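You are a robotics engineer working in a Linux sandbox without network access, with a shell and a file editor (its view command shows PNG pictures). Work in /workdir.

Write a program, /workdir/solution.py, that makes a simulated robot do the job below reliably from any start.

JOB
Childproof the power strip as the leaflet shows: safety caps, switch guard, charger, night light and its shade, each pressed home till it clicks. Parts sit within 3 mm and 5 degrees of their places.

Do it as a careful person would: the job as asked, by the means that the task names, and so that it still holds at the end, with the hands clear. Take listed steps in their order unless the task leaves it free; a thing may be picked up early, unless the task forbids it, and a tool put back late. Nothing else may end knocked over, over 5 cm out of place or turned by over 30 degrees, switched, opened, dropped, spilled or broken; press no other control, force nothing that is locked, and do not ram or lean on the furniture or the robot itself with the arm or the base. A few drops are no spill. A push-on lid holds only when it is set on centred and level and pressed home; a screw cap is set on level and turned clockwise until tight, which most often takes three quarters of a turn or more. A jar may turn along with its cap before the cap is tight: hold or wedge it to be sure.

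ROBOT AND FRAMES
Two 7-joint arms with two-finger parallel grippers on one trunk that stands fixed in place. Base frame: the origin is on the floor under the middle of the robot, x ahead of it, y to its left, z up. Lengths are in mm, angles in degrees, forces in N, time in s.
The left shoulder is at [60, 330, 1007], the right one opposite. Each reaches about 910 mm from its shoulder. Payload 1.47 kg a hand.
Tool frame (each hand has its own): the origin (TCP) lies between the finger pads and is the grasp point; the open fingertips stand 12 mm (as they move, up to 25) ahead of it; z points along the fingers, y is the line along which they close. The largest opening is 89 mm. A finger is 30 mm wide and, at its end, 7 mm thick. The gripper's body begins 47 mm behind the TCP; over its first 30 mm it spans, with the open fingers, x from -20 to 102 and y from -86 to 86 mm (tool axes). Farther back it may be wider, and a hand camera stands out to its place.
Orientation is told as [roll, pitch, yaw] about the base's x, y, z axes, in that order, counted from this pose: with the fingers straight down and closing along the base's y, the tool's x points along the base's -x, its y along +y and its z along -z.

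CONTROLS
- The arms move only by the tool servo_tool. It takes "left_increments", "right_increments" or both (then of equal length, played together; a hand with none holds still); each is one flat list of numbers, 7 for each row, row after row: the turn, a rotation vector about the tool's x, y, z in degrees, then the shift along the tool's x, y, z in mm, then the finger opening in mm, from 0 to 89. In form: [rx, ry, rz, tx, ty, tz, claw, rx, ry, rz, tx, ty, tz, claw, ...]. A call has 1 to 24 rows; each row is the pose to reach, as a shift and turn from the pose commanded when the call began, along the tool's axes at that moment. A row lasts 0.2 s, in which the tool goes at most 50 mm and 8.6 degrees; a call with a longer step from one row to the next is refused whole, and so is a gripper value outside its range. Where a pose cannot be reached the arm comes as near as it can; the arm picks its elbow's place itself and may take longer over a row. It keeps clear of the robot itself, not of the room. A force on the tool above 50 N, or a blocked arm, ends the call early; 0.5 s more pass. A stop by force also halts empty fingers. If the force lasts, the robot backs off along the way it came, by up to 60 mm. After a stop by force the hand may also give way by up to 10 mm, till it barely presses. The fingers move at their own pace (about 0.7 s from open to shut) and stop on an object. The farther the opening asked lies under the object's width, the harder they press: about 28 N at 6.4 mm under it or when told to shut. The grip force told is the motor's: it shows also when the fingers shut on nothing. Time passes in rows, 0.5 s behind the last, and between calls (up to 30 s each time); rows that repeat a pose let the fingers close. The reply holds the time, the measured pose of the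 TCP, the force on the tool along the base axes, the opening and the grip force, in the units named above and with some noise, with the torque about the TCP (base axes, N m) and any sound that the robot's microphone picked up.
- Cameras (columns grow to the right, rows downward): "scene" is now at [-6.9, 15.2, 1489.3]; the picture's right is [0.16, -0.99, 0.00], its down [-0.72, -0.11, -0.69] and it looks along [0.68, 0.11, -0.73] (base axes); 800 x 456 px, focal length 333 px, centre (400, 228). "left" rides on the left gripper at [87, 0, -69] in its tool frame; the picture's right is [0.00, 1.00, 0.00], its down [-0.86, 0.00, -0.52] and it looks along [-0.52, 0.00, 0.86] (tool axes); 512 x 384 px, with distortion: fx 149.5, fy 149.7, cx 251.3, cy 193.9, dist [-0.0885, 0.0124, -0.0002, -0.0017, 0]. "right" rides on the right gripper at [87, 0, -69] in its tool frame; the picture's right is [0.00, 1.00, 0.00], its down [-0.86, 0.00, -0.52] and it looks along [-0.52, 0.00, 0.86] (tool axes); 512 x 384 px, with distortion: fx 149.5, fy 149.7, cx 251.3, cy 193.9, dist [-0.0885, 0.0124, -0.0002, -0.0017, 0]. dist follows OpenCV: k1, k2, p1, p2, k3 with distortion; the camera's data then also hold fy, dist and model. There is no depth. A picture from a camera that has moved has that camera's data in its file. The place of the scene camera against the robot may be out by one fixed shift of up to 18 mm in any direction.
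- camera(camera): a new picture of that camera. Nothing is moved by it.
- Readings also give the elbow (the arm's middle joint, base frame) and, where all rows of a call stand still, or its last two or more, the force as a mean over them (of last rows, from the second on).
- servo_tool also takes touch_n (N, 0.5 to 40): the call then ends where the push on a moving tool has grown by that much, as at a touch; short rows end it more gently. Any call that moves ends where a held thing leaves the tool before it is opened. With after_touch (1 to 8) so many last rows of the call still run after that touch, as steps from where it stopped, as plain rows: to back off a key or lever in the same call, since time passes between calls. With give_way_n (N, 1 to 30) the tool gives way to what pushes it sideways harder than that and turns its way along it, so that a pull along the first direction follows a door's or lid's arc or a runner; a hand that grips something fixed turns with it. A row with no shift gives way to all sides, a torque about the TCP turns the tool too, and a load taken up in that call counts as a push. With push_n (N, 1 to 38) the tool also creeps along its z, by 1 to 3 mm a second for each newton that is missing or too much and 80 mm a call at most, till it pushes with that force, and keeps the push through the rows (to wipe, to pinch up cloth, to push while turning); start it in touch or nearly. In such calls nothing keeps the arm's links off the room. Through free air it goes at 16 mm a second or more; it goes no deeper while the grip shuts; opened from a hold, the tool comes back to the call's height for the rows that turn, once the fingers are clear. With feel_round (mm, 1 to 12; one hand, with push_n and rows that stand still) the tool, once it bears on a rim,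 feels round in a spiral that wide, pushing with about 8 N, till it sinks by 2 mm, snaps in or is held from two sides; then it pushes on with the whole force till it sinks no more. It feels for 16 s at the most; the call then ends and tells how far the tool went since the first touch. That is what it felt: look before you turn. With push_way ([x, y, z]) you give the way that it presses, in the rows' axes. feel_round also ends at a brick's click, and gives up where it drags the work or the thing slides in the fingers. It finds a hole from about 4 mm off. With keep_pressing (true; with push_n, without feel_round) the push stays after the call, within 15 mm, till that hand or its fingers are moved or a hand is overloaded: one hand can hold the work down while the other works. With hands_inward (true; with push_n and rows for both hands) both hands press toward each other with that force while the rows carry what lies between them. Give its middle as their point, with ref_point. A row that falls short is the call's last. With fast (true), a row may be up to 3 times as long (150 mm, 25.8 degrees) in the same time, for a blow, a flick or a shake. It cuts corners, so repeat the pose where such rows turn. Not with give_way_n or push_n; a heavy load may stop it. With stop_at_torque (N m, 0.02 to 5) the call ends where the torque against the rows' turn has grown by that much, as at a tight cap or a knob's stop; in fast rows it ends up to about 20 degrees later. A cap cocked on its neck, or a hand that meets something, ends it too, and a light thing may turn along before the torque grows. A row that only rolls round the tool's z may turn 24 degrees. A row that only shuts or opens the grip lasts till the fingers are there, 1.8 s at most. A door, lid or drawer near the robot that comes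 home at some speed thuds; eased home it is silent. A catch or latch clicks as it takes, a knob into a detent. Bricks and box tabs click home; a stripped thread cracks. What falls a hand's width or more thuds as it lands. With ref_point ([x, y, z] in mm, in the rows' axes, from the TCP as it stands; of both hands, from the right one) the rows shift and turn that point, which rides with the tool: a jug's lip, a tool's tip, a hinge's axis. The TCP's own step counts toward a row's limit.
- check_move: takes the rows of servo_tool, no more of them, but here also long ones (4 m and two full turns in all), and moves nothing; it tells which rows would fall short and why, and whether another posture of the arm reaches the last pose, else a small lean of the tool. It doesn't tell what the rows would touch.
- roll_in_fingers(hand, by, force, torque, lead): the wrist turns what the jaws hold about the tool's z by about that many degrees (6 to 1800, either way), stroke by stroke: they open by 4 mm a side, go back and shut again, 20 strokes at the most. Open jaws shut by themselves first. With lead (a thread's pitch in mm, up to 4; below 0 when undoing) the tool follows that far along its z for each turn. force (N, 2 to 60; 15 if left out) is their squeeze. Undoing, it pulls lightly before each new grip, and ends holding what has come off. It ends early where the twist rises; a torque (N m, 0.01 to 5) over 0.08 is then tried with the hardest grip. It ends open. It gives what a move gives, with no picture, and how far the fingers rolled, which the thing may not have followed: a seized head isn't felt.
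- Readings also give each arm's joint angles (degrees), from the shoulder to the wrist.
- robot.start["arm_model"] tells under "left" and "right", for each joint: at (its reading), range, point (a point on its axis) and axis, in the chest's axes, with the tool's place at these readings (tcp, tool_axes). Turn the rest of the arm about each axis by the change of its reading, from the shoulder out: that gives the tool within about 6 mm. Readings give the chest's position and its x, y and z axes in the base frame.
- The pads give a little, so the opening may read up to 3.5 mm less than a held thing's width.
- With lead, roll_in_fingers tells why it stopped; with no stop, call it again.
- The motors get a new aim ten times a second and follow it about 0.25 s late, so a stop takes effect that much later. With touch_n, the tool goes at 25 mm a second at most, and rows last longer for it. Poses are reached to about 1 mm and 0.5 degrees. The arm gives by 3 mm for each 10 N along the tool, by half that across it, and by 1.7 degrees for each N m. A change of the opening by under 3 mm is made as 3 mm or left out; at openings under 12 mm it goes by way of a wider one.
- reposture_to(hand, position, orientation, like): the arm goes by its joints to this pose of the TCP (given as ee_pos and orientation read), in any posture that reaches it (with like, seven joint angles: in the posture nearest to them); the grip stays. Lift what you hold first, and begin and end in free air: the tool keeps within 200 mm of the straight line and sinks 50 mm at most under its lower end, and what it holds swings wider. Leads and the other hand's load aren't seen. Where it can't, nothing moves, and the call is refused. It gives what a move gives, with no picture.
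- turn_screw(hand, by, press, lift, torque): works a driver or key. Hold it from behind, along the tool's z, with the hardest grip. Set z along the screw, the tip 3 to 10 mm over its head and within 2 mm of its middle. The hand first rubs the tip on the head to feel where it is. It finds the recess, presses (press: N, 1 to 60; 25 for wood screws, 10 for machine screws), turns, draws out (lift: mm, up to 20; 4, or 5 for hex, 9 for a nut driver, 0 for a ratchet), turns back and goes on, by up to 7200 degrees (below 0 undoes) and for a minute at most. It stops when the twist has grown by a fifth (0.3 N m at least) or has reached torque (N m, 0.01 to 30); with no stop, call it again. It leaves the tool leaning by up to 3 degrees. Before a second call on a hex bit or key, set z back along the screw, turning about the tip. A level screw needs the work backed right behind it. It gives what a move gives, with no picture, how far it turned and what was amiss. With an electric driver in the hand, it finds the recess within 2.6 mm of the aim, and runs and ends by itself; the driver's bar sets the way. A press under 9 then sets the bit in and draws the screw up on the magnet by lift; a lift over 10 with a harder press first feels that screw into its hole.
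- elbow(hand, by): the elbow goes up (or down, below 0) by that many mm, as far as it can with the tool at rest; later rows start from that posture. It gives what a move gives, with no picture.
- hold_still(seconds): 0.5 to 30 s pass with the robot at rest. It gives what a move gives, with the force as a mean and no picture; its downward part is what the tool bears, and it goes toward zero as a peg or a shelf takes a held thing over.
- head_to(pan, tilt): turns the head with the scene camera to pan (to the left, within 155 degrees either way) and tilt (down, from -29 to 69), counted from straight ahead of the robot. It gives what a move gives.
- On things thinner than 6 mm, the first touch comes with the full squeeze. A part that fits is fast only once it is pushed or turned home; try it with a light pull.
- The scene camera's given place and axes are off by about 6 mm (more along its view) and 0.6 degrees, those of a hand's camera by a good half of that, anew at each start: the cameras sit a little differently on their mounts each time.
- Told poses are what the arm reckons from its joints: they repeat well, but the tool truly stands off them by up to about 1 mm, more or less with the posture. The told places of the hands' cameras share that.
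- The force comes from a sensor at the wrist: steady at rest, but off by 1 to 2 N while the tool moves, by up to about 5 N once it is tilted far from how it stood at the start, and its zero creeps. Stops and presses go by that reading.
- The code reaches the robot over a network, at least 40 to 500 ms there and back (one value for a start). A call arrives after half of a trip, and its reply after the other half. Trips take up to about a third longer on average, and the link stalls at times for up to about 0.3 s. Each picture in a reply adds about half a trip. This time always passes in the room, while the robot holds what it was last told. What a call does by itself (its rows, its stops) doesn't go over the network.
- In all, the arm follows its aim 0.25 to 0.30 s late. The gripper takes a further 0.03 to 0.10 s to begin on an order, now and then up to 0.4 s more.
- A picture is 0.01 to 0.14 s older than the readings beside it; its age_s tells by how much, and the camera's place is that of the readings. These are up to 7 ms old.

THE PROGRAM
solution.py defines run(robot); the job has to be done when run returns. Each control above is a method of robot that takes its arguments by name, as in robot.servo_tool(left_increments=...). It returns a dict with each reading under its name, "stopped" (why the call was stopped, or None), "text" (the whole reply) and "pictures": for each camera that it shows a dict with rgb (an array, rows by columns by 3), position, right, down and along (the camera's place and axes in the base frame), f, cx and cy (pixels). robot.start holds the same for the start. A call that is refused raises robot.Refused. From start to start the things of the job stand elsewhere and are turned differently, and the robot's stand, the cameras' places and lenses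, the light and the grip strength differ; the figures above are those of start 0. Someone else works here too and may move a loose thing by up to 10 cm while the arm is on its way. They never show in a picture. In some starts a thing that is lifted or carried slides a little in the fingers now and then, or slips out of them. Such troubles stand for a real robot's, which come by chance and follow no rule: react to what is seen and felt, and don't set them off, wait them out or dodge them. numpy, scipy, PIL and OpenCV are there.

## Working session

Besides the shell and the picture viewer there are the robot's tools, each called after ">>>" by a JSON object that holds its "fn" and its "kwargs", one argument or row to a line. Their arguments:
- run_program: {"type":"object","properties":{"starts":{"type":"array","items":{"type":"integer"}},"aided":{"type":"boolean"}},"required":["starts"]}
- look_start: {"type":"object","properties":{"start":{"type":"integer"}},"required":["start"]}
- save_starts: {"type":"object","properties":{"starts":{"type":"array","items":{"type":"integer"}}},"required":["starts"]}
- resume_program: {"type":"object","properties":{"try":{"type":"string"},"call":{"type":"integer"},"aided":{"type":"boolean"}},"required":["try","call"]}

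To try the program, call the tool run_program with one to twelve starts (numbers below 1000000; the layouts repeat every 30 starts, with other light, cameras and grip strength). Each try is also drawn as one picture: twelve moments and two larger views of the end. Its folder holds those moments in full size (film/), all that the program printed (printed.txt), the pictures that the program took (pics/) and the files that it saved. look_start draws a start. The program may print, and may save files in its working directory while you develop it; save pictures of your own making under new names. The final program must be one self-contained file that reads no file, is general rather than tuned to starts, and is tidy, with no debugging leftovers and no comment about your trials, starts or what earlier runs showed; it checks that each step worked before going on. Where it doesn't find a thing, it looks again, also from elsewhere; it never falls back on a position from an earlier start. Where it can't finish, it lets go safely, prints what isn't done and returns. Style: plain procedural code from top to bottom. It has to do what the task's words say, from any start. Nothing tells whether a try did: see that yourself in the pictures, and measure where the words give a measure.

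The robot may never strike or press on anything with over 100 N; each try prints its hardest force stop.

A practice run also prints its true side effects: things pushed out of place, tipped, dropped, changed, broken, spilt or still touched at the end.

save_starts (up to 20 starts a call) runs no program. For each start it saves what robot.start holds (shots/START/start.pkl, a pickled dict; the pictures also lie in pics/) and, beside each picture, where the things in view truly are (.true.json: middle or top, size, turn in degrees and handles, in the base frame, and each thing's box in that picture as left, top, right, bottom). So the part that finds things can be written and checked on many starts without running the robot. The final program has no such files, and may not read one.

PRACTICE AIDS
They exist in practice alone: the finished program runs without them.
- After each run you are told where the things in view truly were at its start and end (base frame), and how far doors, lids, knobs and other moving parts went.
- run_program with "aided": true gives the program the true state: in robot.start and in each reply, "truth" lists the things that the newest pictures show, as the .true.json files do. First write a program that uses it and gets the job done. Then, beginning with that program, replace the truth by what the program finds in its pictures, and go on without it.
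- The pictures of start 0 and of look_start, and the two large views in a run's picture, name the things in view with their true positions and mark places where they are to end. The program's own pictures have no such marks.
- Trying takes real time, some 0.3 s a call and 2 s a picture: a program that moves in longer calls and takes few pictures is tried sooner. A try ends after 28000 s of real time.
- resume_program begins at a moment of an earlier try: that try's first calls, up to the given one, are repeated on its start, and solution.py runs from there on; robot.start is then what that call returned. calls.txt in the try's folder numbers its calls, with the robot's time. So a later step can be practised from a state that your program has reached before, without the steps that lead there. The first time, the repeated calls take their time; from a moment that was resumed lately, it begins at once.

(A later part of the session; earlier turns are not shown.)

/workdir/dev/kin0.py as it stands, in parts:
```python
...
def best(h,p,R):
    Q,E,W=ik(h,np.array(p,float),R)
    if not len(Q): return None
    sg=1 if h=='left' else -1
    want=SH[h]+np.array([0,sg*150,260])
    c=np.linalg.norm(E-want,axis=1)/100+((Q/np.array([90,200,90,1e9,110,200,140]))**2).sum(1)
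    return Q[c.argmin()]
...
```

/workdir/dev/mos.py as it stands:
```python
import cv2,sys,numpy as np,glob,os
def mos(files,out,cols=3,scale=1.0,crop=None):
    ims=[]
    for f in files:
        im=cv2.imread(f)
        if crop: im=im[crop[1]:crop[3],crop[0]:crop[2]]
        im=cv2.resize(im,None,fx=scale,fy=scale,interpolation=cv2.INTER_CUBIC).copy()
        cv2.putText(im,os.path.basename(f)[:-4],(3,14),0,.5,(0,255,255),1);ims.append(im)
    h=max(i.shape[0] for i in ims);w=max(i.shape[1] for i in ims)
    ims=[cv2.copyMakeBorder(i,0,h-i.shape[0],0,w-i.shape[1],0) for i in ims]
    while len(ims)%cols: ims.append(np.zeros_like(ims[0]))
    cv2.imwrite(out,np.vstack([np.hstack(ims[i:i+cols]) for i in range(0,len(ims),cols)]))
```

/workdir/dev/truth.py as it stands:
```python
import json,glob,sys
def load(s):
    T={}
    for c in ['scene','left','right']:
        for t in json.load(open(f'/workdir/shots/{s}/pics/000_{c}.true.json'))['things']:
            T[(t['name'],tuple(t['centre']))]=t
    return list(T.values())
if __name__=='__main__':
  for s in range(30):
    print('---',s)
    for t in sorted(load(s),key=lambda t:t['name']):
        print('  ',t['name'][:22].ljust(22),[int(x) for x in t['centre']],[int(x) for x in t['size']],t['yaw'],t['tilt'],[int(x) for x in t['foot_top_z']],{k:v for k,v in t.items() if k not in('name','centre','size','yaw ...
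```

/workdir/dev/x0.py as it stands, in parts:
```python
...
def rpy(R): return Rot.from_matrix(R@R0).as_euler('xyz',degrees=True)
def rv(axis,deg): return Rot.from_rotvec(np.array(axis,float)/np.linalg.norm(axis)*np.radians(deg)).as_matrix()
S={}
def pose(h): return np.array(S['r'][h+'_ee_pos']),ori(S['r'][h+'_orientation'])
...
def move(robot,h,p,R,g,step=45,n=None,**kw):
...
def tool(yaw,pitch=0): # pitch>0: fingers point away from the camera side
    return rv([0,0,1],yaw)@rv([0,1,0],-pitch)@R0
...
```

View /workdir/start0/pics/000_scene.png

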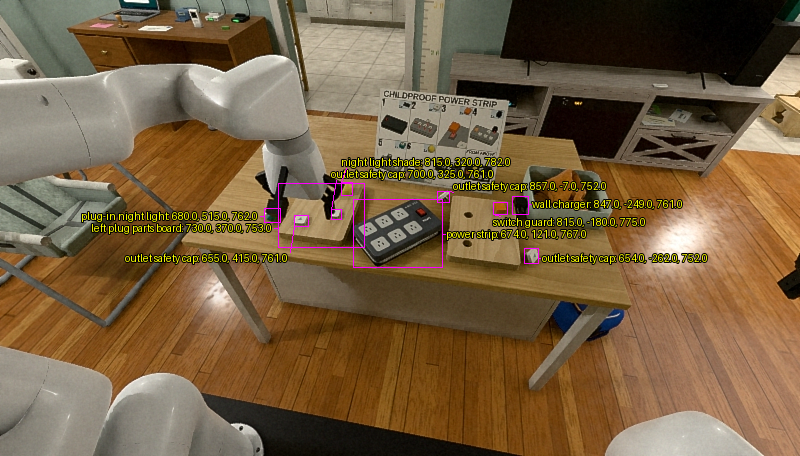

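```bash
cd /workdir; cat > dev/e1.py <<'E'
def brief(h):
    r=S['r'];print('  ',round(r['t'],1),h[0],r[h+'_ee_pos'],r[h+'_orientation'],'F',r[h+'_force'],'T',r[h+'_wrist_torque'],'w',r[h+'_grip_width'],r[h+'_grasp_force'],'stop',r['stopped'],{k:v for k,v in r.items() if not k.startswith(('left','right','chest','head')) and k not in('t','text','pictures','truth','stopped')})
def go(robot,h,p,R):
    q=best(h,p,R)
    S['r']=robot.reposture_to(hand=h,position=[float(x) for x in p],orientation=[float(x) for x in rpy(R)],like=[float(x) for x in q])
def tip(o): return np.interp(o,[0,20,30,40,50,60,70,80,89],[24.6,25.3,24.9,24,22.9,21,18.7,15.5,12.4])
def grip(robot,h,g):
    S['r']=robot.servo_tool(**{h+'_increments':[0,0,0,0,0,0,g]});brief(h)
def tr(robot,name,near):
    r=robot.camera(camera='scene')
    for t in r['truth']:
        if name in t['name'] and np.linalg.norm(np.array(t['centre'][:2])-near[:2])<40: print('   TRUE',t['name'],t['centre'],t['yaw'],t['tilt'],t['foot_top_z'])
def job(robot,h,name,c,pyaw,tyaw,w,base,up,goal,gz,off=(0,0,0),push=25):
    print(name,off)
    R=tool(tyaw);z=base+up+tip(w)
    go(robot,h,[c[0],c[1],900],R);grip(robot,h,w+16)
    move(robot,h,[c[0],c[1],z],R,w+16);grip(robot,h,0)
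    move(robot,h,[c[0],c[1],900],R,0)
    sy=178;g=np.array([620,14,0])+rv([0,0,1],sy)@[goal[0]+off[0],goal[1]+off[1],0]
    R=tool(tyaw+sy-pyaw+off[2])
    go(robot,h,[g[0],g[1],900],R)
    z=gz+up+tip(w)
    move(robot,h,[g[0],g[1],z+24],R,0);robot.camera(camera=h)
    for k in range(14):
        move(robot,h,[g[0],g[1],z+24-2*(k+1)],R,0)
        if 'click' in S['r']['text'] : print(S['r']['text'])
        if S['r'][h+'_force'][2]>35 or S['r']['stopped']: break
    robot.camera(camera=h)
    p,_=pose(h);grip(robot,h,w+10);move(robot,h,p+[0,0,15],R,w+10);robot.camera(camera=h);move(robot,h,[g[0],g[1],900],R,w+10)
    go(robot,h,[400,450 if h=='left' else -450,950],tool(180));tr(robot,name,g)
def run(robot):
    S['r']=robot.start
    go(robot,'right',[400,-450,950],tool(180));robot.head_to(pan=0,tilt=48)
    job(robot,'left','cap',(569,303),0,90,34,766,2,(82,-34),786.3)
    job(robot,'right','cap',(592,-235),178,180,36,766,2,(26,-34),786.3,off=(2,0,0))
    job(robot,'right','guard',(707,-248),-82+180,180+8,30,766,5,(-92,0),786.3)
    job(robot,'right','charger',(673,-150),-88,182,38,766,20,(82,34),786.3,off=(0,1.5,0))
    job(robot,'left','night light',(649,389),-96,174,42,766,6,(-30,34),786.3)
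    job(robot,'left','shade',(684,292),178,180,42,766,3,(-30,34),786.3+24)
E
cat dev/x0.py dev/kin0.py dev/e1.py > solution.py
```

```text
(no output)
```

>>> {"fn": "run_program", "kwargs": {
  "starts": [2],
  "aided": true
}}

```text
start 2: the program crashed; ended at 83 s after 65 calls; force stops 0; side effects: strip guard is still touched; picture: runs/009_start2/film.png
truly, at the start (base frame, mm): power strip middle [620.0, 14.0, 767.0], turned 178.0 degrees; outlet safety cap middle [514.0, 214.0, 752.0], turned -156.0 degrees; outlet safety cap middle [569.0, 303.0, 761.0], turned 0.0 degrees; outlet safety cap middle [469.0, -112.0, 752.0], turned -8.0 degrees; outlet safety cap middle [592.0, -235.0, 761.0], turned 178.0 degrees; switch guard middle [707.0, -248.0, 775.0], turned -82.0 degrees; wall charger middle [673.0, -150.0, 777.0], turned -88.0 degrees; plug-in night light middle [649.0, 389.0, 775.0], turned -96.0 degrees; night light shade middle [684.0, 292.0, 782.0], turned -93.0 degrees; left plug parts board middle [601.0, 347.0, 753.0], turned -93.0 degrees
truly, at the end (base frame, mm): power strip middle [620.0, 13.0, 767.0], turned 178.0 degrees; outlet safety cap middle [514.0, 214.0, 752.0], turned -156.0 degrees; outlet safety cap middle [539.0, 50.0, 782.0], turned 178.0 degrees; outlet safety cap middle [469.0, -112.0, 752.0], turned -8.0 degrees; outlet safety cap middle [595.0, 48.0, 782.0], turned 178.0 degrees; switch guard middle [707.0, -248.0, 878.0], turned -82.0 degrees; wall charger middle [673.0, -150.0, 777.0], turned -88.0 degrees; plug-in night light middle [649.0, 389.0, 775.0], turned -96.0 degrees; night light shade middle [684.0, 292.0, 782.0], turned -93.0 degrees; right plug parts board middle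 [625.0, -192.0, 753.0], turned -94.0 degrees; small laundry bin middle [805.0, -435.0, 777.0], turned -90.0 degrees; orange t-shirt middle [817.0, -443.0, 773.0], its own corners (two of the hem, then the upper outer ends) [[762.0, -473.0, 746.0], [773.0, -408.0, 746.0], [798.0, -358.0, 748.0], [844.0, -466.0, 745.0]], the middle of its top edge [817.0, -381.0, 771.0], 21% lying open; left plug parts board middle [601.0, 347.0, 753.0], turned -93.0 degrees; power strip leaflet middle [935.0, 117.0, 873.0], turned -90.0 degrees
.4 r [594.7, 48.5, 819.0] [-0.3, 0.3, 179.9] F [7.6, -4.2, 19.7] T [-0.21, -0.33, -0.24] w 35.9 27.7 stop None {}
   65.3 r [594.4, 48.3, 816.7] [-0.3, 0.1, 179.8] F [8.8, -5.1, 24.2] T [-0.2, -0.36, -0.26] w 35.9 28.3 stop None {}
   66.2 r [594.5, 48.7, 811.7] [0.2, -0.2, 179.7] F [9.5, -6.3, 25.8] T [-0.13, -0.3, -0.19] w 36.5 28.0 stop None {'heard': 'snap'}
   67.2 r [594.3, 48.7, 811.6] [0.2, 0.1, 179.9] F [11.0, -6.7, 28.6] T [-0.19, -0.18, -0.34] w 36.5 27.9 stop None {}
   68.5 r [592.1, 51.7, 808.6] [0.1, 0.0, -179.3] F [12.6, -1.0, 23.5] T [-0.25, 0.07, -0.11] w 48.9 5.4 stop None {}
   70.2 r [584.5, 49.0, 810.0] [0.3, -1.1, -179.6] F [-0.2, -0.4, 1.2] T [-0.07, -0.04, -0.01] w 45.9 0.1 stop stopped in row 1 (right hand): the held thing left the tool; the commanded pose is now the measured one {'stopped in row 1 (right hand)': 'the held thing left the tool; the commanded pose is now the measured one'}
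   71.9 r [593.3, 48.9, 900.0] [0.0, -0.3, 179.9] F [0.0, -0.3, 0.2] T [0.03, 0.0, -0.01] w 45.9 0.1 stop None {}
   TRUE outlet safety cap [595.0, 48.0, 782.0] 178.0 0 [766.0, 797.0]
guard (0, 0, 0)
   77.7 r [706.9, -248.0, 900.0] [-0.1, 0.1, -172.0] F [0.0, 0.4, 0.1] T [-0.06, 0.0, 0.0] w 45.9 0.1 stop None {}
   79.1 r [706.6, -248.2, 795.6] [-0.1, 0.1, -172.0] F [0.3, 0.4, 0.6] T [-0.07, 0.04, 0.0] w 45.9 0.0 stop None {}
   80.5 r [706.6, -248.3, 795.8] [-0.1, 0.1, -172.0] F [0.1, 0.6, 0.4] T [-0.09, 0.02, 0.01] w 30.0 27.9 stop None {}
   82.6 r [707.4, -247.6, 898.7] [0.4, -0.2, -172.0] F [-0.1, 0.2, 0.2] T [-0.04, -0.01, 0.0] w 30.0 27.7 stop None {}
Traceback (most recent call last):
  File "solution.py", line 108, in run
    job(robot,'right','guard',(707,-248),-82+180,180+8,30,766,5,(-92,0),786.3)
    ~~~^^^^^^^^^^^^^^^^^^^^^^^^^^^^^^^^^^^^^^^^^^^^^^^^^^^^^^^^^^^^^^^^^^^^^^^
  File "solution.py", line 93, in job
    go(robot,h,[g[0],g[1],900],R)
    ~~^^^^^^^^^^^^^^^^^^^^^^^^^^^
  File "solution.py", line 77, in go
    S['r']=robot.reposture_to(hand=h,position=[float(x) for x in p],orientation=[float(x) for x in rpy(R)],like=[float(x) for x in q])
                                                                                                                                   ^
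TypeError: 'NoneType' object is not iterable
```

```bash
cd /workdir; cut -c1-190 runs/009_start2/printed.txt | head -60; ls runs/009_start2/pics
```

```text
cap (0, 0, 0)
   8.5 l [568.8, 303.4, 900.3] [0.1, 0.1, 90.0] F [0.2, 0.0, -0.3] T [0.0, 0.02, 0.0] w 50.0 0.0 stop None {}
   9.8 l [569.7, 302.5, 792.9] [0.1, 0.1, 90.0] F [0.4, -0.2, 0.0] T [0.03, 0.04, -0.01] w 50.0 0.0 stop None {}
   11.2 l [569.0, 302.7, 792.4] [0.1, 0.1, 90.0] F [0.3, -0.3, 0.0] T [0.05, 0.05, -0.01] w 34.0 28.2 stop None {}
   13.3 l [569.2, 302.6, 899.2] [-0.2, -0.4, 90.0] F [0.1, -0.1, -0.3] T [0.01, 0.01, -0.01] w 34.0 28.3 stop None {}
   20.3 l [538.1, 50.8, 836.1] [-0.1, 0.0, -91.7] F [0.1, 0.0, 0.0] T [0.0, 0.01, 0.0] w 34.0 28.0 stop None {}
   21.5 l [539.6, 50.9, 835.7] [0.0, 0.0, -92.2] F [-0.1, 0.2, -0.2] T [-0.03, -0.02, 0.0] w 34.0 27.9 stop None {}
   22.4 l [539.6, 50.8, 832.7] [0.0, 0.0, -92.2] F [0.1, -0.4, -0.4] T [0.05, 0.01, 0.0] w 34.0 27.9 stop None {}
   23.5 l [539.2, 51.0, 831.0] [0.1, 0.1, -91.7] F [1.0, 0.6, 1.3] T [0.05, 0.03, 0.0] w 34.0 28.0 stop None {}
   24.6 l [539.6, 51.7, 828.6] [0.0, 0.2, -91.7] F [0.8, 1.7, 1.0] T [0.09, -0.05, 0.0] w 34.0 28.5 stop None {}
   25.5 l [539.4, 51.8, 827.7] [0.2, 0.0, -92.1] F [1.4, 3.9, 2.9] T [0.18, -0.02, 0.0] w 34.0 27.7 stop None {}
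   26.4 l [539.5, 51.7, 825.1] [0.1, 0.1, -92.1] F [0.9, 4.9, 3.5] T [0.19, 0.01, -0.05] w 34.0 28.4 stop None {}
   27.3 l [539.6, 51.6, 824.1] [0.0, 0.2, -92.1] F [-0.9, 7.3, 7.1] T [0.25, 0.08, -0.06] w 34.0 28.1 stop None {}
   28.3 l [539.7, 51.8, 822.6] [0.0, -0.1, -91.9] F [-1.9, 9.1, 10.9] T [0.32, 0.14, -0.1] w 34.0 28.0 stop None {}
   29.2 l [539.6, 51.4, 819.7] [0.1, -0.1, -91.9] F [-2.0, 9.4, 11.7] T [0.39, 0.1, -0.08] w 34.0 27.9 stop None {}
   30.1 l [539.7, 51.2, 819.1] [-0.4, 0.2, -91.9] F [-3.1, 11.5, 14.8] T [0.41, 0.19, -0.15] w 34.0 27.9 stop None {}
   31.1 l [539.3, 51.1, 817.5] [0.3, 0.0, -92.1] F [-5.1, 13.4, 20.0] T [0.32, 0.23, 0.05] w 34.0 27.9 stop None {}
   32.0 l [539.9, 50.8, 813.1] [0.0, 0.2, -91.9] F [-5.2, 14.1, 20.4] T [0.34, 0.22, -0.09] w 34.0 27.7 stop None {'heard': 'snap'}
   32.9 l [539.6, 51.1, 812.1] [0.3, -0.4, -91.9] F [-5.2, 14.1, 23.0] T [0.26, 0.16, 0.02] w 34.0 28.1 stop None {}
   33.8 l [539.9, 50.9, 811.8] [-0.3, 0.0, -92.1] F [-7.9, 16.9, 27.5] T [0.23, 0.21, -0.07] w 34.0 28.3 stop None {}
   35.6 l [540.5, 50.7, 811.8] [-0.2, -0.1, -92.1] F [0.1, -0.2, -0.2] T [0.04, 0.01, -0.01] w 44.0 0.1 stop None {}
   36.6 l [535.5, 45.1, 811.5] [-0.2, 0.0, -92.1] F [0.6, 0.2, 0.3] T [-0.03, 0.08, -0.01] w 44.0 0.0 stop None {}
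   38.1 l [538.9, 50.7, 900.4] [-0.2, -0.1, -92.1] F [0.1, -0.1, 0.1] T [0.01, 0.01, -0.01] w 44.0 0.2 stop None {}
   TRUE outlet safety cap [539.0, 50.0, 782.0] 178.0 0 [766.0, 797.0]
cap (2, 0, 0)
   45.9 r [591.9, -236.2, 900.1] [0.2, -0.1, 179.8] F [0.0, 0.1, 0.2] T [-0.02, 0.0, 0.0] w 52.1 0.1 stop None {}
   47.3 r [591.5, -233.9, 792.2] [-0.2, 0.0, -179.7] F [-0.5, 0.4, 0.4] T [-0.04, -0.06, 0.01] w 52.1 0.0 stop None {}
   49.4 r [592.6, -233.1, 792.5] [-0.3, 0.0, -179.7] F [-0.1, 0.3, 1.5] T [-0.08, 0.01, 0.0] w 35.9 27.7 stop None {}
   50.9 r [591.3, -235.3, 899.1] [0.1, -0.3, 179.8] F [-0.4, 0.1, -0.5] T [-0.02, -0.04, 0.0] w 35.9 27.3 stop None {}
   53.7 r [593.6, 48.2, 836.7] [0.0, 0.1, -179.9] F [-0.1, 0.7, 0.2] T [-0.09, -0.01, 0.01] w 35.9 28.4 stop None {}
   54.9 r [593.1, 49.6, 834.3] [0.1, 0.1, -179.9] F [0.2, 0.3, 0.4] T [-0.04, 0.03, 0.0] w 35.9 27.8 stop None {}
   55.8 r [593.3, 48.4, 833.1] [0.1, 0.1, 179.5] F [0.1, 0.2, -0.1] T [-0.03, 0.01, 0.0] w 35.9 27.9 stop None {}
   56.7 r [593.7, 49.0, 831.6] [-0.4, 0.2, -180.0] F [0.9, 0.0, 0.6] T [-0.08, 0.0, 0.01] w 35.9 27.7 stop None {}
   57.6 r [594.0, 49.2, 831.5] [0.0, 0.0, 180.0] F [0.8, -1.0, 4.6] T [0.01, -0.06, 0.0] w 35.9 27.7 stop None {}
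   58.6 r [594.8, 48.8, 825.5] [0.0, 0.4, 179.8] F [4.4, 0.4, 2.5] T [-0.03, -0.21, -0.05] w 35.9 28.0 stop None {}
   59.5 r [594.5, 48.5, 825.5] [-0.3, 0.4, -180.0] F [7.1, 1.8, 1.4] T [0.0, -0.33, -0.08] w 35.9 27.3 stop None {}
   60.4 r [594.7, 48.7, 825.3] [0.0, 0.1, -179.9] F [7.6, 0.5, 4.3] T [-0.03, -0.36, -0.1] w 35.9 28.0 stop None {}
   61.4 r [594.5, 48.4, 824.1] [-0.1, 0.3, 180.0] F [9.3, 0.4, 7.5] T [0.0, -0.36, -0.12] w 35.9 28.1 stop None {}
   62.3 r [594.6, 48.6, 820.3] [0.2, 0.0, 179.9] F [9.0, -0.7, 11.3] T [-0.06, -0.36, -0.13] w 35.9 28.2 stop None {}
   63.4 r [594.7, 48.9, 819.4] [0.3, 0.3, 179.7] F [9.0, -2.3, 13.8] T [-0.1, -0.3, -0.13] w 35.9 27.8 stop None {}
   64.4 r [594.7, 48.5, 819.0] [-0.3, 0.3, 179.9] F [7.6, -4.2, 19.7] T [-0.21, -0.33, -0.24] w 35.9 27.7 stop None {}
   65.3 r [594.4, 48.3, 816.7] [-0.3, 0.1, 179.8] F [8.8, -5.1, 24.2] T [-0.2, -0.36, -0.26] w 35.9 28.3 stop None {}
   66.2 r [594.5, 48.7, 811.7] [0.2, -0.2, 179.7] F [9.5, -6.3, 25.8] T [-0.13, -0.3, -0.19] w 36.5 28.0 stop None {'heard': 'snap'}
   67.2 r [594.3, 48.7, 811.6] [0.2, 0.1, 179.9] F [11.0, -6.7, 28.6] T [-0.19, -0.18, -0.34] w 36.5 27.9 stop None {}
   68.5 r [592.1, 51.7, 808.6] [0.1, 0.0, -179.3] F [12.6, -1.0, 23.5] T [-0.25, 0.07, -0.11] w 48.9 5.4 stop None {}
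   70.2 r [584.5, 49.0, 810.0] [0.3, -1.1, -179.6] F [-0.2, -0.4, 1.2] T [-0.07, -0.04, -0.01] w 45.9 0.1 stop stopped in row 1 (right hand): the held thing left the tool; the commanded pose
   71.9 r [593.3, 48.9, 900.0] [0.0, -0.3, 179.9] F [0.0, -0.3, 0.2] T [0.03, 0.0, -0.01] w 45.9 0.1 stop None {}
   TRUE outlet safety cap [595.0, 48.0, 782.0] 178.0 0 [766.0, 797.0]
guard (0, 0, 0)
   77.7 r [706.9, -248.0, 900.0] [-0.1, 0.1, -172.0] F [0.0, 0.4, 0.1] T [-0.06, 0.0, 0.0] w 45.9 0.1 stop None {}
   79.1 r [706.6, -248.2, 795.6] [-0.1, 0.1, -172.0] F [0.3, 0.4, 0.6] T [-0.07, 0.04, 0.0] w 45.9 0.0 stop None {}
   80.5 r [706.6, -248.3, 795.8] [-0.1, 0.1, -172.0] F [0.1, 0.6, 0.4] T [-0.09, 0.02, 0.01] w 30.0 27.9 stop None {}
   82.6 r [707.4, -247.6, 898.7] [0.4, -0.2, -172.0] F [-0.1, 0.2, 0.2] T [-0.04, -0.01, 0.0] w 30.0 27.7 stop None {}
Traceback (most recent call last):
  File "solution.py", line 108, in run
    job(robot,'right','guard',(707,-248),-82+180,180+8,30,766,5,(-92,0),786.3)
000_left.json
000_left.png
000_right.json
000_right.png
000_scene.json
000_scene.png
013_left.json
013_left.png
030_left.json
030_left.png
034_left.json
034_left.png
038_scene.json
038_scene.png
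048_right.json
048_right.png
065_right.json
065_right.png
069_right.json
069_right.png
073_scene.json
073_scene.png
```

```bash
cd /workdir; cat > dev/e2.py <<'E'
def brief(h,full=False):
    r=S['r'];print('  ',round(r['t'],1),h[0],r[h+'_ee_pos'],r[h+'_orientation'],'F',r[h+'_force'],'T',r[h+'_wrist_torque'],'w',r[h+'_grip_width'],r[h+'_grasp_force'],'stop',r['stopped'],{k:v for k,v in r.items() if not k.startswith(('left','right','chest','head','stopped')) and k not in('t','text','pictures','truth','stopped')})
    if full: print('      TEXT',[l for l in r['text'].split('\n') if not l.startswith(('left','right','chest','head','t:'))])
AIM={}
def go(robot,h,p,R):
    q=best(h,p,R)
    S['r']=robot.reposture_to(hand=h,position=[float(x) for x in p],orientation=[float(x) for x in rpy(R)],like=[float(x) for x in q]);AIM[h]=(np.array(p,float),R)
def move(robot,h,p,R,g,step=45,n=None,**kw):
    p0,Rc=AIM[h]
    d=Rc.T@(np.array(p,float)-p0); w=Rot.from_matrix(Rc.T@R).as_rotvec(degrees=True)
    m=max(1,int(np.ceil(max(np.linalg.norm(d)/step,np.linalg.norm(w)/8))),n or 1)
    rows=[]
    for i in range(1,min(m,24)+1): rows+=list(w*i/m)+list(d*i/m)+[g]
    S['r']=robot.servo_tool(**{h+'_increments':[float(x) for x in rows]},**kw)
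    AIM[h]=pose(h) if S['r']['stopped'] or 'push_n' in kw else (np.array(p,float),R)
    brief(h,bool(kw))
def tip(o): return np.interp(o,[0,20,30,40,50,60,70,80,89],[24.6,25.3,24.9,24,22.9,21,18.7,15.5,12.4])
def grip(robot,h,g):
    S['r']=robot.servo_tool(**{h+'_increments':[0,0,0,0,0,0,g]});brief(h)
def tr(robot,name,near):
    r=robot.camera(camera='scene')
    for t in r['truth']:
        if 'strip'==t['name'][-5:] or name in t['name'] and np.linalg.norm(np.array(t['centre'][:2])-near[:2])<40: print('   TRUE',t['name'],t['centre'],t['yaw'],t['tilt'],t['foot_top_z'])
def job(robot,h,name,c,pyaw,tyaw,w,base,up,goal,gz,off=(0,0,0),push=30,feel=None,pin=20):
    print(name,off,feel)
    R=tool(tyaw);z=base+up+tip(w)
    go(robot,h,[c[0],c[1],890],R);grip(robot,h,w+16)
    move(robot,h,[c[0],c[1],z],R,w+16);grip(robot,h,0)
    move(robot,h,[c[0],c[1],890],R,0)
    sy=178;g=np.array([620,14,0])+rv([0,0,1],sy)@[goal[0]+off[0],goal[1]+off[1],0]
    R=tool(tyaw+sy-pyaw+off[2])
    go(robot,h,[g[0],g[1],890],R)
    z=gz+up+tip(w);print('   home z',z)
    move(robot,h,[g[0],g[1],z+pin+4],R,0);robot.camera(camera=h)
    move(robot,h,[g[0],g[1],z-4],R,0,step=2,touch_n=4)
    move(robot,h,*AIM[h],0,n=15,push_n=push,**(dict(feel_round=feel) if feel else {}))
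    move(robot,h,*AIM[h],0,n=2)
    robot.camera(camera=h)
    p,R=AIM[h];grip(robot,h,w+10);move(robot,h,p+[0,0,15],R,w+10);robot.camera(camera=h);move(robot,h,[g[0],g[1],890],R,w+10)
    go(robot,h,[400,450 if h=='left' else -450,950],tool(180));tr(robot,name,g)
def run(robot):
    S['r']=robot.start
    go(robot,'right',[400,-450,950],tool(180));robot.head_to(pan=0,tilt=48)
    job(robot,'left','cap',(569,303),0,90,34,766,2,(82,-34),786.3,off=(0,3,0),feel=5)
    job(robot,'right','cap',(592,-235),178,180,36,766,2,(26,-34),786.3,off=(0,0,6))
    job(robot,'right','guard',(707,-248),-82+180,180+8,30,766,5,(-92,0),786.3,pin=10)
    job(robot,'right','charger',(673,-150),-88,182,38,766,20,(82,34),786.3,off=(0,1.5,0))
    job(robot,'left','night light',(649,389),-96,174,42,766,6,(-30,34),786.3,feel=4)
    job(robot,'left','shade',(684,292),178,180,42,766,3,(-30,34),786.3+24,pin=16)
E
python3 - <<'E'
exec(open('/workdir/dev/x0.py').read());exec(open('/workdir/dev/kin0.py').read())
print([ (y,best('right',[712,11,z],tool(y)) is not None) for y in (88,268) for z in (880,890,900)])
E
cat dev/x0.py dev/kin0.py dev/e2.py > solution.py
```

```text
[(88, False), (88, False), (88, False), (268, False), (268, False), (268, False)]
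```

```bash
cd /workdir; python3 - <<'E'
import sys;sys.path.insert(0,'dev')
from truth import load
import numpy as np
for s in range(30):
    T=load(s);st=[t for t in T if t['name']=='power strip'][0];a=np.radians(st['yaw']);R=np.array([[np.cos(a),-np.sin(a)],[np.sin(a),np.cos(a)]])
    o=[]
    for p in [(-30,-34),(26,-34),(82,-34),(26,34),(-92,0),(82,34),(-30,34)]:
        g=st['centre'][:2]+R@p
        o.append('%3d/%3d'%(np.hypot(g[0]-60,g[1]-330),np.hypot(g[0]-60,g[1]+330)))
    print(s,st['centre'][:2],st['yaw'],' '.join(o))
E
```

```text
0 [674.0, 121.0] 134.0 691/799 642/792 595/789 610/724 731/779 560/721 661/732
1 [686.0, 132.0] -175.0 672/821 619/774 567/729 646/738 742/857 597/690 697/787
2 [620.0, 14.0] 178.0 655/701 604/655 554/612 636/616 725/735 589/570 685/664
3 [602.0, 40.0] 21.0 622/619 657/674 695/730 607/689 558/567 648/744 569/636
4 [681.0, 117.0] -158.0 658/802 614/748 572/695 660/732 728/854 621/677 701/787
5 [660.0, 120.0] -90.0 593/742 613/707 636/675 676/762 611/808 698/733 659/795
6 [602.0, 55.0] -160.0 605/703 565/649 528/597 616/631 673/753 582/576 653/685
7 [616.0, 85.0] -92.0 565/687 586/651 612/617 648/705 579/754 672/674 629/739
8 [660.0, 70.0] -90.0 610/710 634/678 661/649 695/736 623/775 720/709 674/766
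9 [580.0, 98.0] 162.0 596/718 540/689 484/663 548/630 660/727 493/602 603/662
10 [586.0, 35.0] 180.0 614/684 564/639 515/596 598/599 684/717 552/553 646/647
11 [621.0, -16.0] 27.0 673/612 701/668 732/724 644/671 616/550 678/726 614/615
12 [659.0, 17.0] -5.0 662/648 713/695 764/743 688/733 591/619 741/779 635/688
13 [572.0, 137.0] 12.0 542/650 587/699 634/749 552/732 472/615 602/781 503/685
14 [633.0, -50.0] 167.0 704/682 651/640 598/600 676/596 774/711 625/553 727/641
15 [602.0, 60.0] -148.0 593/700 562/644 536/589 622/640 658/759 598/584 650/696
16 [664.0, 105.0] -29.0 610/700 666/725 722/753 675/786 553/710 731/812 621/763
17 [624.0, 72.0] -5.0 604/647 656/691 708/737 634/734 534/625 688/777 580/693
18 [636.0, -31.0] 179.0 689/691 640/643 592/597 676/610 760/731 631/560 723/660
19 [625.0, -1.0] 17.0 661/617 697/672 736/727 648/687 596/564 690/741 609/633
20 [660.0, 70.0] -90.0 610/710 634/678 661/649 695/736 623/775 720/709 674/766
21 [718.0, -138.0] 94.0 852/713 818/724 786/739 764/658 868/671 730/675 801/646
22 [634.0, 119.0] -44.0 570/691 622/699 675/711 649/766 528/721 700/777 599/759
23 [659.0, 17.0] -146.0 661/720 633/664 609/608 694/669 724/784 672/614 720/725
24 [696.0, 14.0] -102.0 670/718 684/680 703/645 749/733 693/785 766/700 736/768
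25 [710.0, 170.0] -90.0 629/812 643/777 661/744 708/832 653/879 725/801 696/865
26 [710.0, 120.0] -90.0 641/780 659/747 681/717 723/804 660/846 743/776 707/835
27 [611.0, -8.0] -6.0 635/593 684/640 735/688 656/679 564/566 708/724 604/635
28 [667.0, 68.0] -174.0 672/768 622/719 573/671 656/687 742/808 610/637 704/738
29 [660.0, 170.0] -90.0 580/775 595/738 615/703 660/791 603/842 678/759 647/826
```

```bash
cd /workdir; python3 - <<'E'
import sys;sys.path.insert(0,'dev')
from truth import load
for s in range(30):
    print(s,' | '.join('%s %d,%d y%d t%d'%(t['name'].split()[-1][:5],*t['centre'][:2],t['yaw'],t['tilt']) for t in sorted(load(s),key=lambda t:t['name']) if t['name'].split()[-1] in('cap','light','charger','guard','shade') and s in (6,10,9,13,15,17)))if s in (6,10,9,13,15,17) else 0
E
```

```text
6 shade 742,248 y-87 t0 | cap 577,334 y-83 t0 | cap 466,215 y87 t55 | cap 549,-156 y-90 t0 | cap 602,-242 y-173 t0 | light 558,446 y95 t90 | guard 717,-238 y-73 t0 | charg 669,-146 y-79 t0
9 shade 710,271 y-89 t0 | cap 549,364 y-85 t0 | cap 722,451 y-97 t57 | cap 561,-317 y-62 t57 | cap 489,-255 y-111 t57 | light 669,365 y-92 t0 | guard 720,-214 y-72 t0 | charg 671,-123 y-78 t0
10 shade 715,248 y-70 t0 | cap 532,282 y-66 t0 | cap 605,213 y23 t0 | cap 489,-234 y-119 t57 | cap 632,-335 y-171 t0 | light 645,323 y-73 t0 | guard 747,-326 y-71 t0 | charg 610,-140 y-141 t90
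13 shade 715,370 y-90 t0 | cap 622,544 y89 t57 | cap 749,276 y100 t57 | cap 602,-127 y110 t0 | cap 636,-207 y-71 t57 | light 471,572 y-57 t90 | guard 715,-130 y-78 t0 | charg 675,-35 y-84 t0
15 shade 715,280 y-93 t0 | cap 637,463 y-116 t57 | cap 493,286 y24 t4 | cap 534,-141 y-94 t0 | cap 581,-230 y-177 t0 | light 680,377 y-96 t0 | guard 696,-232 y-77 t0 | charg 654,-138 y-83 t0
17 shade 701,237 y-96 t0 | cap 553,349 y-92 t0 | cap 588,255 y-3 t0 | cap 548,-300 y47 t57 | cap 476,-170 y154 t57 | light 672,336 y-99 t0 | guard 707,-242 y-87 t0 | charg 683,-142 y-93 t0
```

```bash
cd /workdir; python3 - <<'E'
s=open('dev/e2.py').read()
a=s.index('def job');b=s.index('def run')
s=s[:a]+'''def job(robot,h,name,c,pyaw,tyaw,w,base,up,goal,gz,off=(0,0,0),push=30,feel=None,pin=20,pit=0):
    print(name,off,feel)
    R=tool(tyaw,pit);k=np.array([0,0,up+15*abs(np.sin(np.radians(pit)))])-R@[0,0,tip(w)]
    p=np.array([c[0],c[1],base])+k
    go(robot,h,p+[0,0,80],R);grip(robot,h,w+16)
    move(robot,h,p,R,w+16);grip(robot,h,0)
    move(robot,h,p+[0,0,80],R,0)
    sy=178;g=np.array([620,14,gz])+rv([0,0,1],sy)@[goal[0]+off[0],goal[1]+off[1],0]
    Z=rv([0,0,1],sy-pyaw+off[2]);R=Z@R;p=g+Z@k
    go(robot,h,p+[0,0,60],R)
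    print('   home',p)
    move(robot,h,p+[0,0,pin+4],R,0);robot.camera(camera=h)
    move(robot,h,p+[0,0,-4],R,0,step=2,touch_n=4)
    move(robot,h,*AIM[h],0,n=15,push_n=push,push_way=[float(x) for x in R.T@[0,0,-1]],**(dict(feel_round=feel) if feel else {}))
    move(robot,h,*AIM[h],0,n=2)
    robot.camera(camera=h)
    p,R=AIM[h];grip(robot,h,w+10);move(robot,h,p+[0,0,15],R,w+10);robot.camera(camera=h);move(robot,h,p+[0,0,70],R,w+10)
    go(robot,h,[400,450 if h=='left' else -450,950],tool(180));tr(robot,name,g)
'''+s[b:].replace("-82+180,180+8,30,766,5,(-92,0),786.3,pin=10","98,98,38,766,3,(-92,0),786.3,pin=10,pit=-15")
open('dev/e2.py','w').write(s)
E
cat dev/x0.py dev/kin0.py dev/e2.py > solution.py
```

```text
(no output)
```

>>> {"fn": "run_program", "kwargs": {
  "starts": [2],
  "aided": true
}}

```text
start 2: the program ran to its end; ended at 170 s after 110 calls; force stops 0; side effects: none; picture: runs/010_start2/film.png
truly, at the start (base frame, mm): power strip middle [620.0, 14.0, 767.0], turned 178.0 degrees; outlet safety cap middle [514.0, 214.0, 752.0], turned -156.0 degrees; outlet safety cap middle [569.0, 303.0, 761.0], turned 0.0 degrees; outlet safety cap middle [469.0, -112.0, 752.0], turned -8.0 degrees; outlet safety cap middle [592.0, -235.0, 761.0], turned 178.0 degrees; switch guard middle [707.0, -248.0, 775.0], turned -82.0 degrees; wall charger middle [673.0, -150.0, 777.0], turned -88.0 degrees; plug-in night light middle [649.0, 389.0, 775.0], turned -96.0 degrees; night light shade middle [684.0, 292.0, 782.0], turned -93.0 degrees; left plug parts board middle [601.0, 347.0, 753.0], turned -93.0 degrees
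truly, at the end (base frame, mm): power strip middle [620.0, 14.0, 767.0], turned 178.0 degrees; outlet safety cap middle [514.0, 214.0, 752.0], turned -156.0 degrees; outlet safety cap middle [540.0, 51.0, 782.0], turned 178.0 degrees; outlet safety cap middle [469.0, -112.0, 752.0], turned -8.0 degrees; outlet safety cap middle [597.0, 48.0, 798.0], turned -174.0 degrees; switch guard middle [720.0, 10.0, 800.0], turned -2.0 degrees; wall charger middle [537.0, -17.0, 797.0], turned 178.0 degrees; plug-in night light middle [649.0, -22.0, 796.0], turned 178.0 degrees; night light shade middle [595.0, 293.0, 782.0], turned -93.0 degrees; left plug parts board middle [601.0, 347.0, 753.0], turned -93.0 degrees; right plug parts board middle [625.0, -192.0, 753.0], turned -94.0 degrees; small laundry bin middle [805.0, -435.0, 777.0], turned -90.0 degrees
 'heard: snap', 'stopped in row 14 (left hand): it sank and bears again, or is held from two sides; the commanded pose is now the measured one']
   135.2 l [648.7, -21.6, 815.5] [0.4, -0.1, 87.7] F [-1.6, 1.2, 1.2] T [0.05, 0.13, 0.0] w 42.1 27.8 stop None {}
   137.3 l [649.3, -21.7, 813.9] [0.5, -0.2, 87.7] F [0.2, 0.0, 0.0] T [0.0, 0.02, 0.0] w 52.1 0.1 stop None {}
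   138.4 l [648.9, -21.5, 828.5] [0.5, -0.2, 87.7] F [0.7, -0.2, 0.2] T [0.05, 0.1, -0.01] w 52.1 0.0 stop None {}
   139.8 l [648.7, -22.0, 884.6] [0.4, -0.1, 87.7] F [0.0, -0.3, 0.2] T [0.06, 0.0, 0.0] w 52.1 0.0 stop None {}
   TRUE power strip [620.0, 14.0, 767.0] 178.0 0 [740.0, 795.0]
   TRUE plug-in night light [649.0, -22.0, 796.0] 178.0 0 [766.0, 825.0]
shade (0, 0, 0) None
   146.5 l [684.1, 292.0, 872.3] [-0.2, -0.1, 179.8] F [0.3, -0.1, 0.0] T [0.02, 0.04, 0.0] w 58.1 0.0 stop None {}
   147.8 l [683.8, 292.1, 792.4] [-0.2, -0.2, 179.8] F [0.2, -0.2, -0.2] T [0.04, 0.02, 0.0] w 58.1 0.0 stop None {}
   149.1 l [683.8, 292.2, 792.6] [-0.2, -0.1, 179.8] F [0.3, -0.3, 0.1] T [0.06, 0.04, 0.0] w 0.0 20.6 stop None {}
   150.4 l [683.6, 291.6, 873.1] [-0.1, -0.1, 179.8] F [0.2, -0.4, 0.1] T [0.07, 0.02, 0.0] w 0.0 20.5 stop None {}
   home [648.79514192 -21.02627302 837.08      ]
   153.7 l [648.9, -20.8, 858.1] [0.1, 0.1, -179.9] F [0.3, -0.2, -0.2] T [0.04, 0.03, 0.0] w 0.0 20.9 stop None {}
   156.2 l [649.0, -21.1, 849.4] [0.1, 0.1, -179.9] F [0.2, -0.1, 0.4] T [0.03, 0.03, 0.0] w 0.0 22.3 stop stopped in row 7 (left hand): the force on the tool changed by as much as was asked; the commanded pose now lies on the row's line, as far along as the tool got {}
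      TEXT ["stopped in row 7 (left hand): the force on the tool changed by as much as was asked; the commanded pose now lies on the row's line, as far along as the tool got"]
   159.9 l [650.0, -21.8, 848.8] [0.3, 0.6, -179.8] F [-13.6, 10.1, 30.2] T [0.22, 0.43, -0.02] w 0.0 22.5 stop None {}
      TEXT []
   161.0 l [650.0, -21.8, 848.8] [0.3, 0.6, -179.8] F [-13.5, 10.0, 29.9] T [0.23, 0.42, 0.0] w 0.0 22.4 stop None {}
   164.4 l [650.8, -22.1, 848.3] [0.3, 0.1, -179.9] F [0.3, -0.1, 0.1] T [0.02, 0.03, 0.0] w 52.1 0.0 stop None {}
   165.3 l [648.6, -20.7, 839.1] [0.3, 0.1, -179.8] F [0.2, -0.2, 0.1] T [0.03, 0.02, 0.01] w 52.1 0.1 stop None {}
   166.8 l [649.7, -21.2, 895.4] [0.3, 0.1, -179.8] F [0.5, -0.4, -0.2] T [0.08, 0.06, -0.02] w 52.1 0.0 stop None {}
   TRUE power strip [620.0, 14.0, 767.0] 178.0 0 [740.0, 795.0]
```

```bash
cd /workdir; d=$(ls -d runs/* | tail -1); echo $d; grep -v "F \[-\?0\.[0-9], -\?0\.[0-9], -\?0\.[0-9]\].*stop None {}" $d/printed.txt | sed 's/T \[[^]]*\]//' | cut -c1-420
```

```text
runs/010_start2
cap (0, 3, 0) 5
   home [539.13183658  47.84287437 812.84      ]
   20.0 l [539.7, 47.8, 832.3] [0.1, -0.1, -92.1] F [-0.1, -0.1, 0.2]  w 34.0 28.2 stop stopped in row 5 (left hand): the force on the tool changed by as much as was asked; the commanded pose now lies on the row's line, as far along as the tool got {}
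      TEX
   27.1 l [539.7, 52.1, 812.2] [-0.3, 0.0, -92.2] F [-0.4, -1.0, 0.3]  w 34.0 27.9 stop stopped in row 15 (left hand): it sank and bears again, or is held from two sides; the commanded pose is now the measured one {'the left tool went since the first touch': [0.1, 4.6, -20.2], 'heard': 'snap'}
      TEX', 'heard: snap', 'stopped in row 15 (left hand): it sank and bears again, or is held from two sides; the commanded pose is now the measured one']
   TRUE power strip [620.0, 14.0, 767.0] 178.0 0 [740.0, 795.0]
   TRUE outlet safety cap [539.0, 51.0, 782.0] 178.0 0 [766.0, 797.0]
cap (0, 0, 6) None
   home [595.20242139  48.88667503 812.66      ]
   47.9 r [596.0, 48.7, 830.0] [0.0, 0.1, -174.2] F [0.1, 0.6, 1.1]  w 35.9 28.4 stop stopped in row 6 (right hand): the force on the tool changed by as much as was asked; the commanded pose now lies on the row's line, as far along as the tool got {}
      TEX
   51.6 r [597.4, 49.8, 829.1] [0.0, 0.8, -174.2] F [-10.8, -6.6, 30.2]  w 35.9 27.9 stop None {}
      TEX
   52.8 r [597.5, 49.8, 829.0] [0.0, 0.8, -174.1] F [-10.5, -6.7, 30.0]  w 35.9 27.7 stop None {}
   TRUE power strip [620.0, 14.0, 767.0] 178.0 0 [740.0, 795.0]
   TRUE outlet safety cap [597.0, 48.0, 798.0] -174.0 2 [782.0, 814.0]
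guard (0, 0, 0) None
   67.6 r [707.1, -241.3, 797.7] [-0.1, 15.1, 98.0] F [0.3, 0.3, 1.1]  w 54.0 0.0 stop None {}
   home [705.68952393  11.00765589 816.53837216]
   75.0 r [705.4, 11.0, 828.3] [-0.2, 15.0, 177.9] F [0.3, 0.4, 0.5]  w 38.1 28.0 stop stopped in row 5 (right hand): the force on the tool changed by as much as was asked; the commanded pose now lies on the row's line, as far along as the tool got {}
      TEX
   78.8 r [711.6, 11.2, 825.2] [-0.7, 16.3, 177.5] F [-4.6, -6.1, 27.9]  w 38.1 27.8 stop None {}
      TEX
   79.9 r [712.6, 10.9, 823.7] [-0.7, 16.4, 177.5] F [-1.7, -4.5, 25.9]  w 38.1 27.6 stop None {}
   TRUE power strip [620.0, 14.0, 767.0] 178.0 0 [740.0, 795.0]
   TRUE switch guard [720.0, 10.0, 800.0] -2.0 20 [786.0, 813.0]
charger (0, 1.5, 0) None
   home [536.81102005 -18.61661563 830.48      ]
   102.5 r [536.5, -17.6, 842.5] [0.0, -0.2, 87.8] F [0.6, 3.6, -1.4]  w 38.1 27.5 stop stopped in row 9 (right hand): the force on the tool changed by as much as was asked; the commanded pose now lies on the row's line, as far along as the tool got {}
      TEX
   106.2 r [537.0, -16.7, 830.3] [0.0, -0.1, 87.8] F [-12.4, -6.2, 29.4]  w 38.1 27.6 stop None {'heard': 'snap'}
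      TEX
   107.4 r [536.9, -16.7, 830.2] [0.0, -0.1, 87.8] F [-12.5, -6.1, 29.2]  w 38.1 27.3 stop None {}
   TRUE power strip [620.0, 14.0, 767.0] 178.0 0 [740.0, 795.0]
   TRUE wall charger [537.0, -17.0, 797.0] 178.0 0 [766.0, 828.0]
night light (0, 0, 0) 4
   home [648.79514192 -21.02627302 816.08      ]
   130.6 l [649.0, -21.5, 826.9] [0.0, 0.1, 88.0] F [0.5, -0.7, -0.3]  w 42.1 28.3 stop stopped in row 10 (left hand): the force on the tool changed by as much as was asked; the commanded pose now lies on the row's line, as far along as the tool got {}
      TEX
   134.0 l [648.6, -21.5, 815.5] [0.4, -0.1, 87.7] F [-2.2, 1.5, 1.7]  w 42.1 27.5 stop stopped in row 14 (left hand): it sank and bears again, or is held from two sides; the commanded pose is now the measured one {'the left tool went since the first touch': [-0.1, -0.1, -11.3], 'heard': 'snap'}
      TEX', 'heard: snap', 'stopped in row 14 (left hand): it sank and bears again, or is held from two sides; the commanded pose is now the measured one']
   135.2 l [648.7, -21.6, 815.5] [0.4, -0.1, 87.7] F [-1.6, 1.2, 1.2]  w 42.1 27.8 stop None {}
   TRUE power strip [620.0, 14.0, 767.0] 178.0 0 [740.0, 795.0]
   TRUE plug-in night light [649.0, -22.0, 796.0] 178.0 0 [766.0, 825.0]
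shade (0, 0, 0) None
   home [648.79514192 -21.02627302 837.08      ]
   156.2 l [649.0, -21.1, 849.4] [0.1, 0.1, -179.9] F [0.2, -0.1, 0.4]  w 0.0 22.3 stop stopped in row 7 (left hand): the force on the tool changed by as much as was asked; the commanded pose now lies on the row's line, as far along as the tool got {}
      TEX
   159.9 l [650.0, -21.8, 848.8] [0.3, 0.6, -179.8] F [-13.6, 10.1, 30.2]  w 0.0 22.5 stop None {}
      TEX
   161.0 l [650.0, -21.8, 848.8] [0.3, 0.6, -179.8] F [-13.5, 10.0, 29.9]  w 0.0 22.4 stop None {}
   TRUE power strip [620.0, 14.0, 767.0] 178.0 0 [740.0, 795.0]
```

```bash
cd /workdir; ls runs/010_start2/pics/*.png | xargs -n1 basename | tr '\n' ' '; python3 - <<'E'
import sys;sys.path.insert(0,'dev')
from mos import mos
import glob
f=[x for x in sorted(glob.glob('runs/010_start2/pics/*.png')) if 'scene' not in x and '000' not in x]
mos(f[3:15],'pics/a.png',cols=3,scale=2.2,crop=(150,80,350,230))
E
```

```text
000_left.png 000_right.png 000_scene.png 012_left.png 017_left.png 020_left.png 024_scene.png 033_right.png 038_right.png 042_right.png 046_scene.png 056_right.png 061_right.png 064_right.png 068_scene.png 078_right.png 083_right.png 086_right.png 090_scene.png 099_left.png 104_left.png 108_left.png 111_scene.png 120_left.png 125_left.png 128_left.png 132_scene.png 
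```

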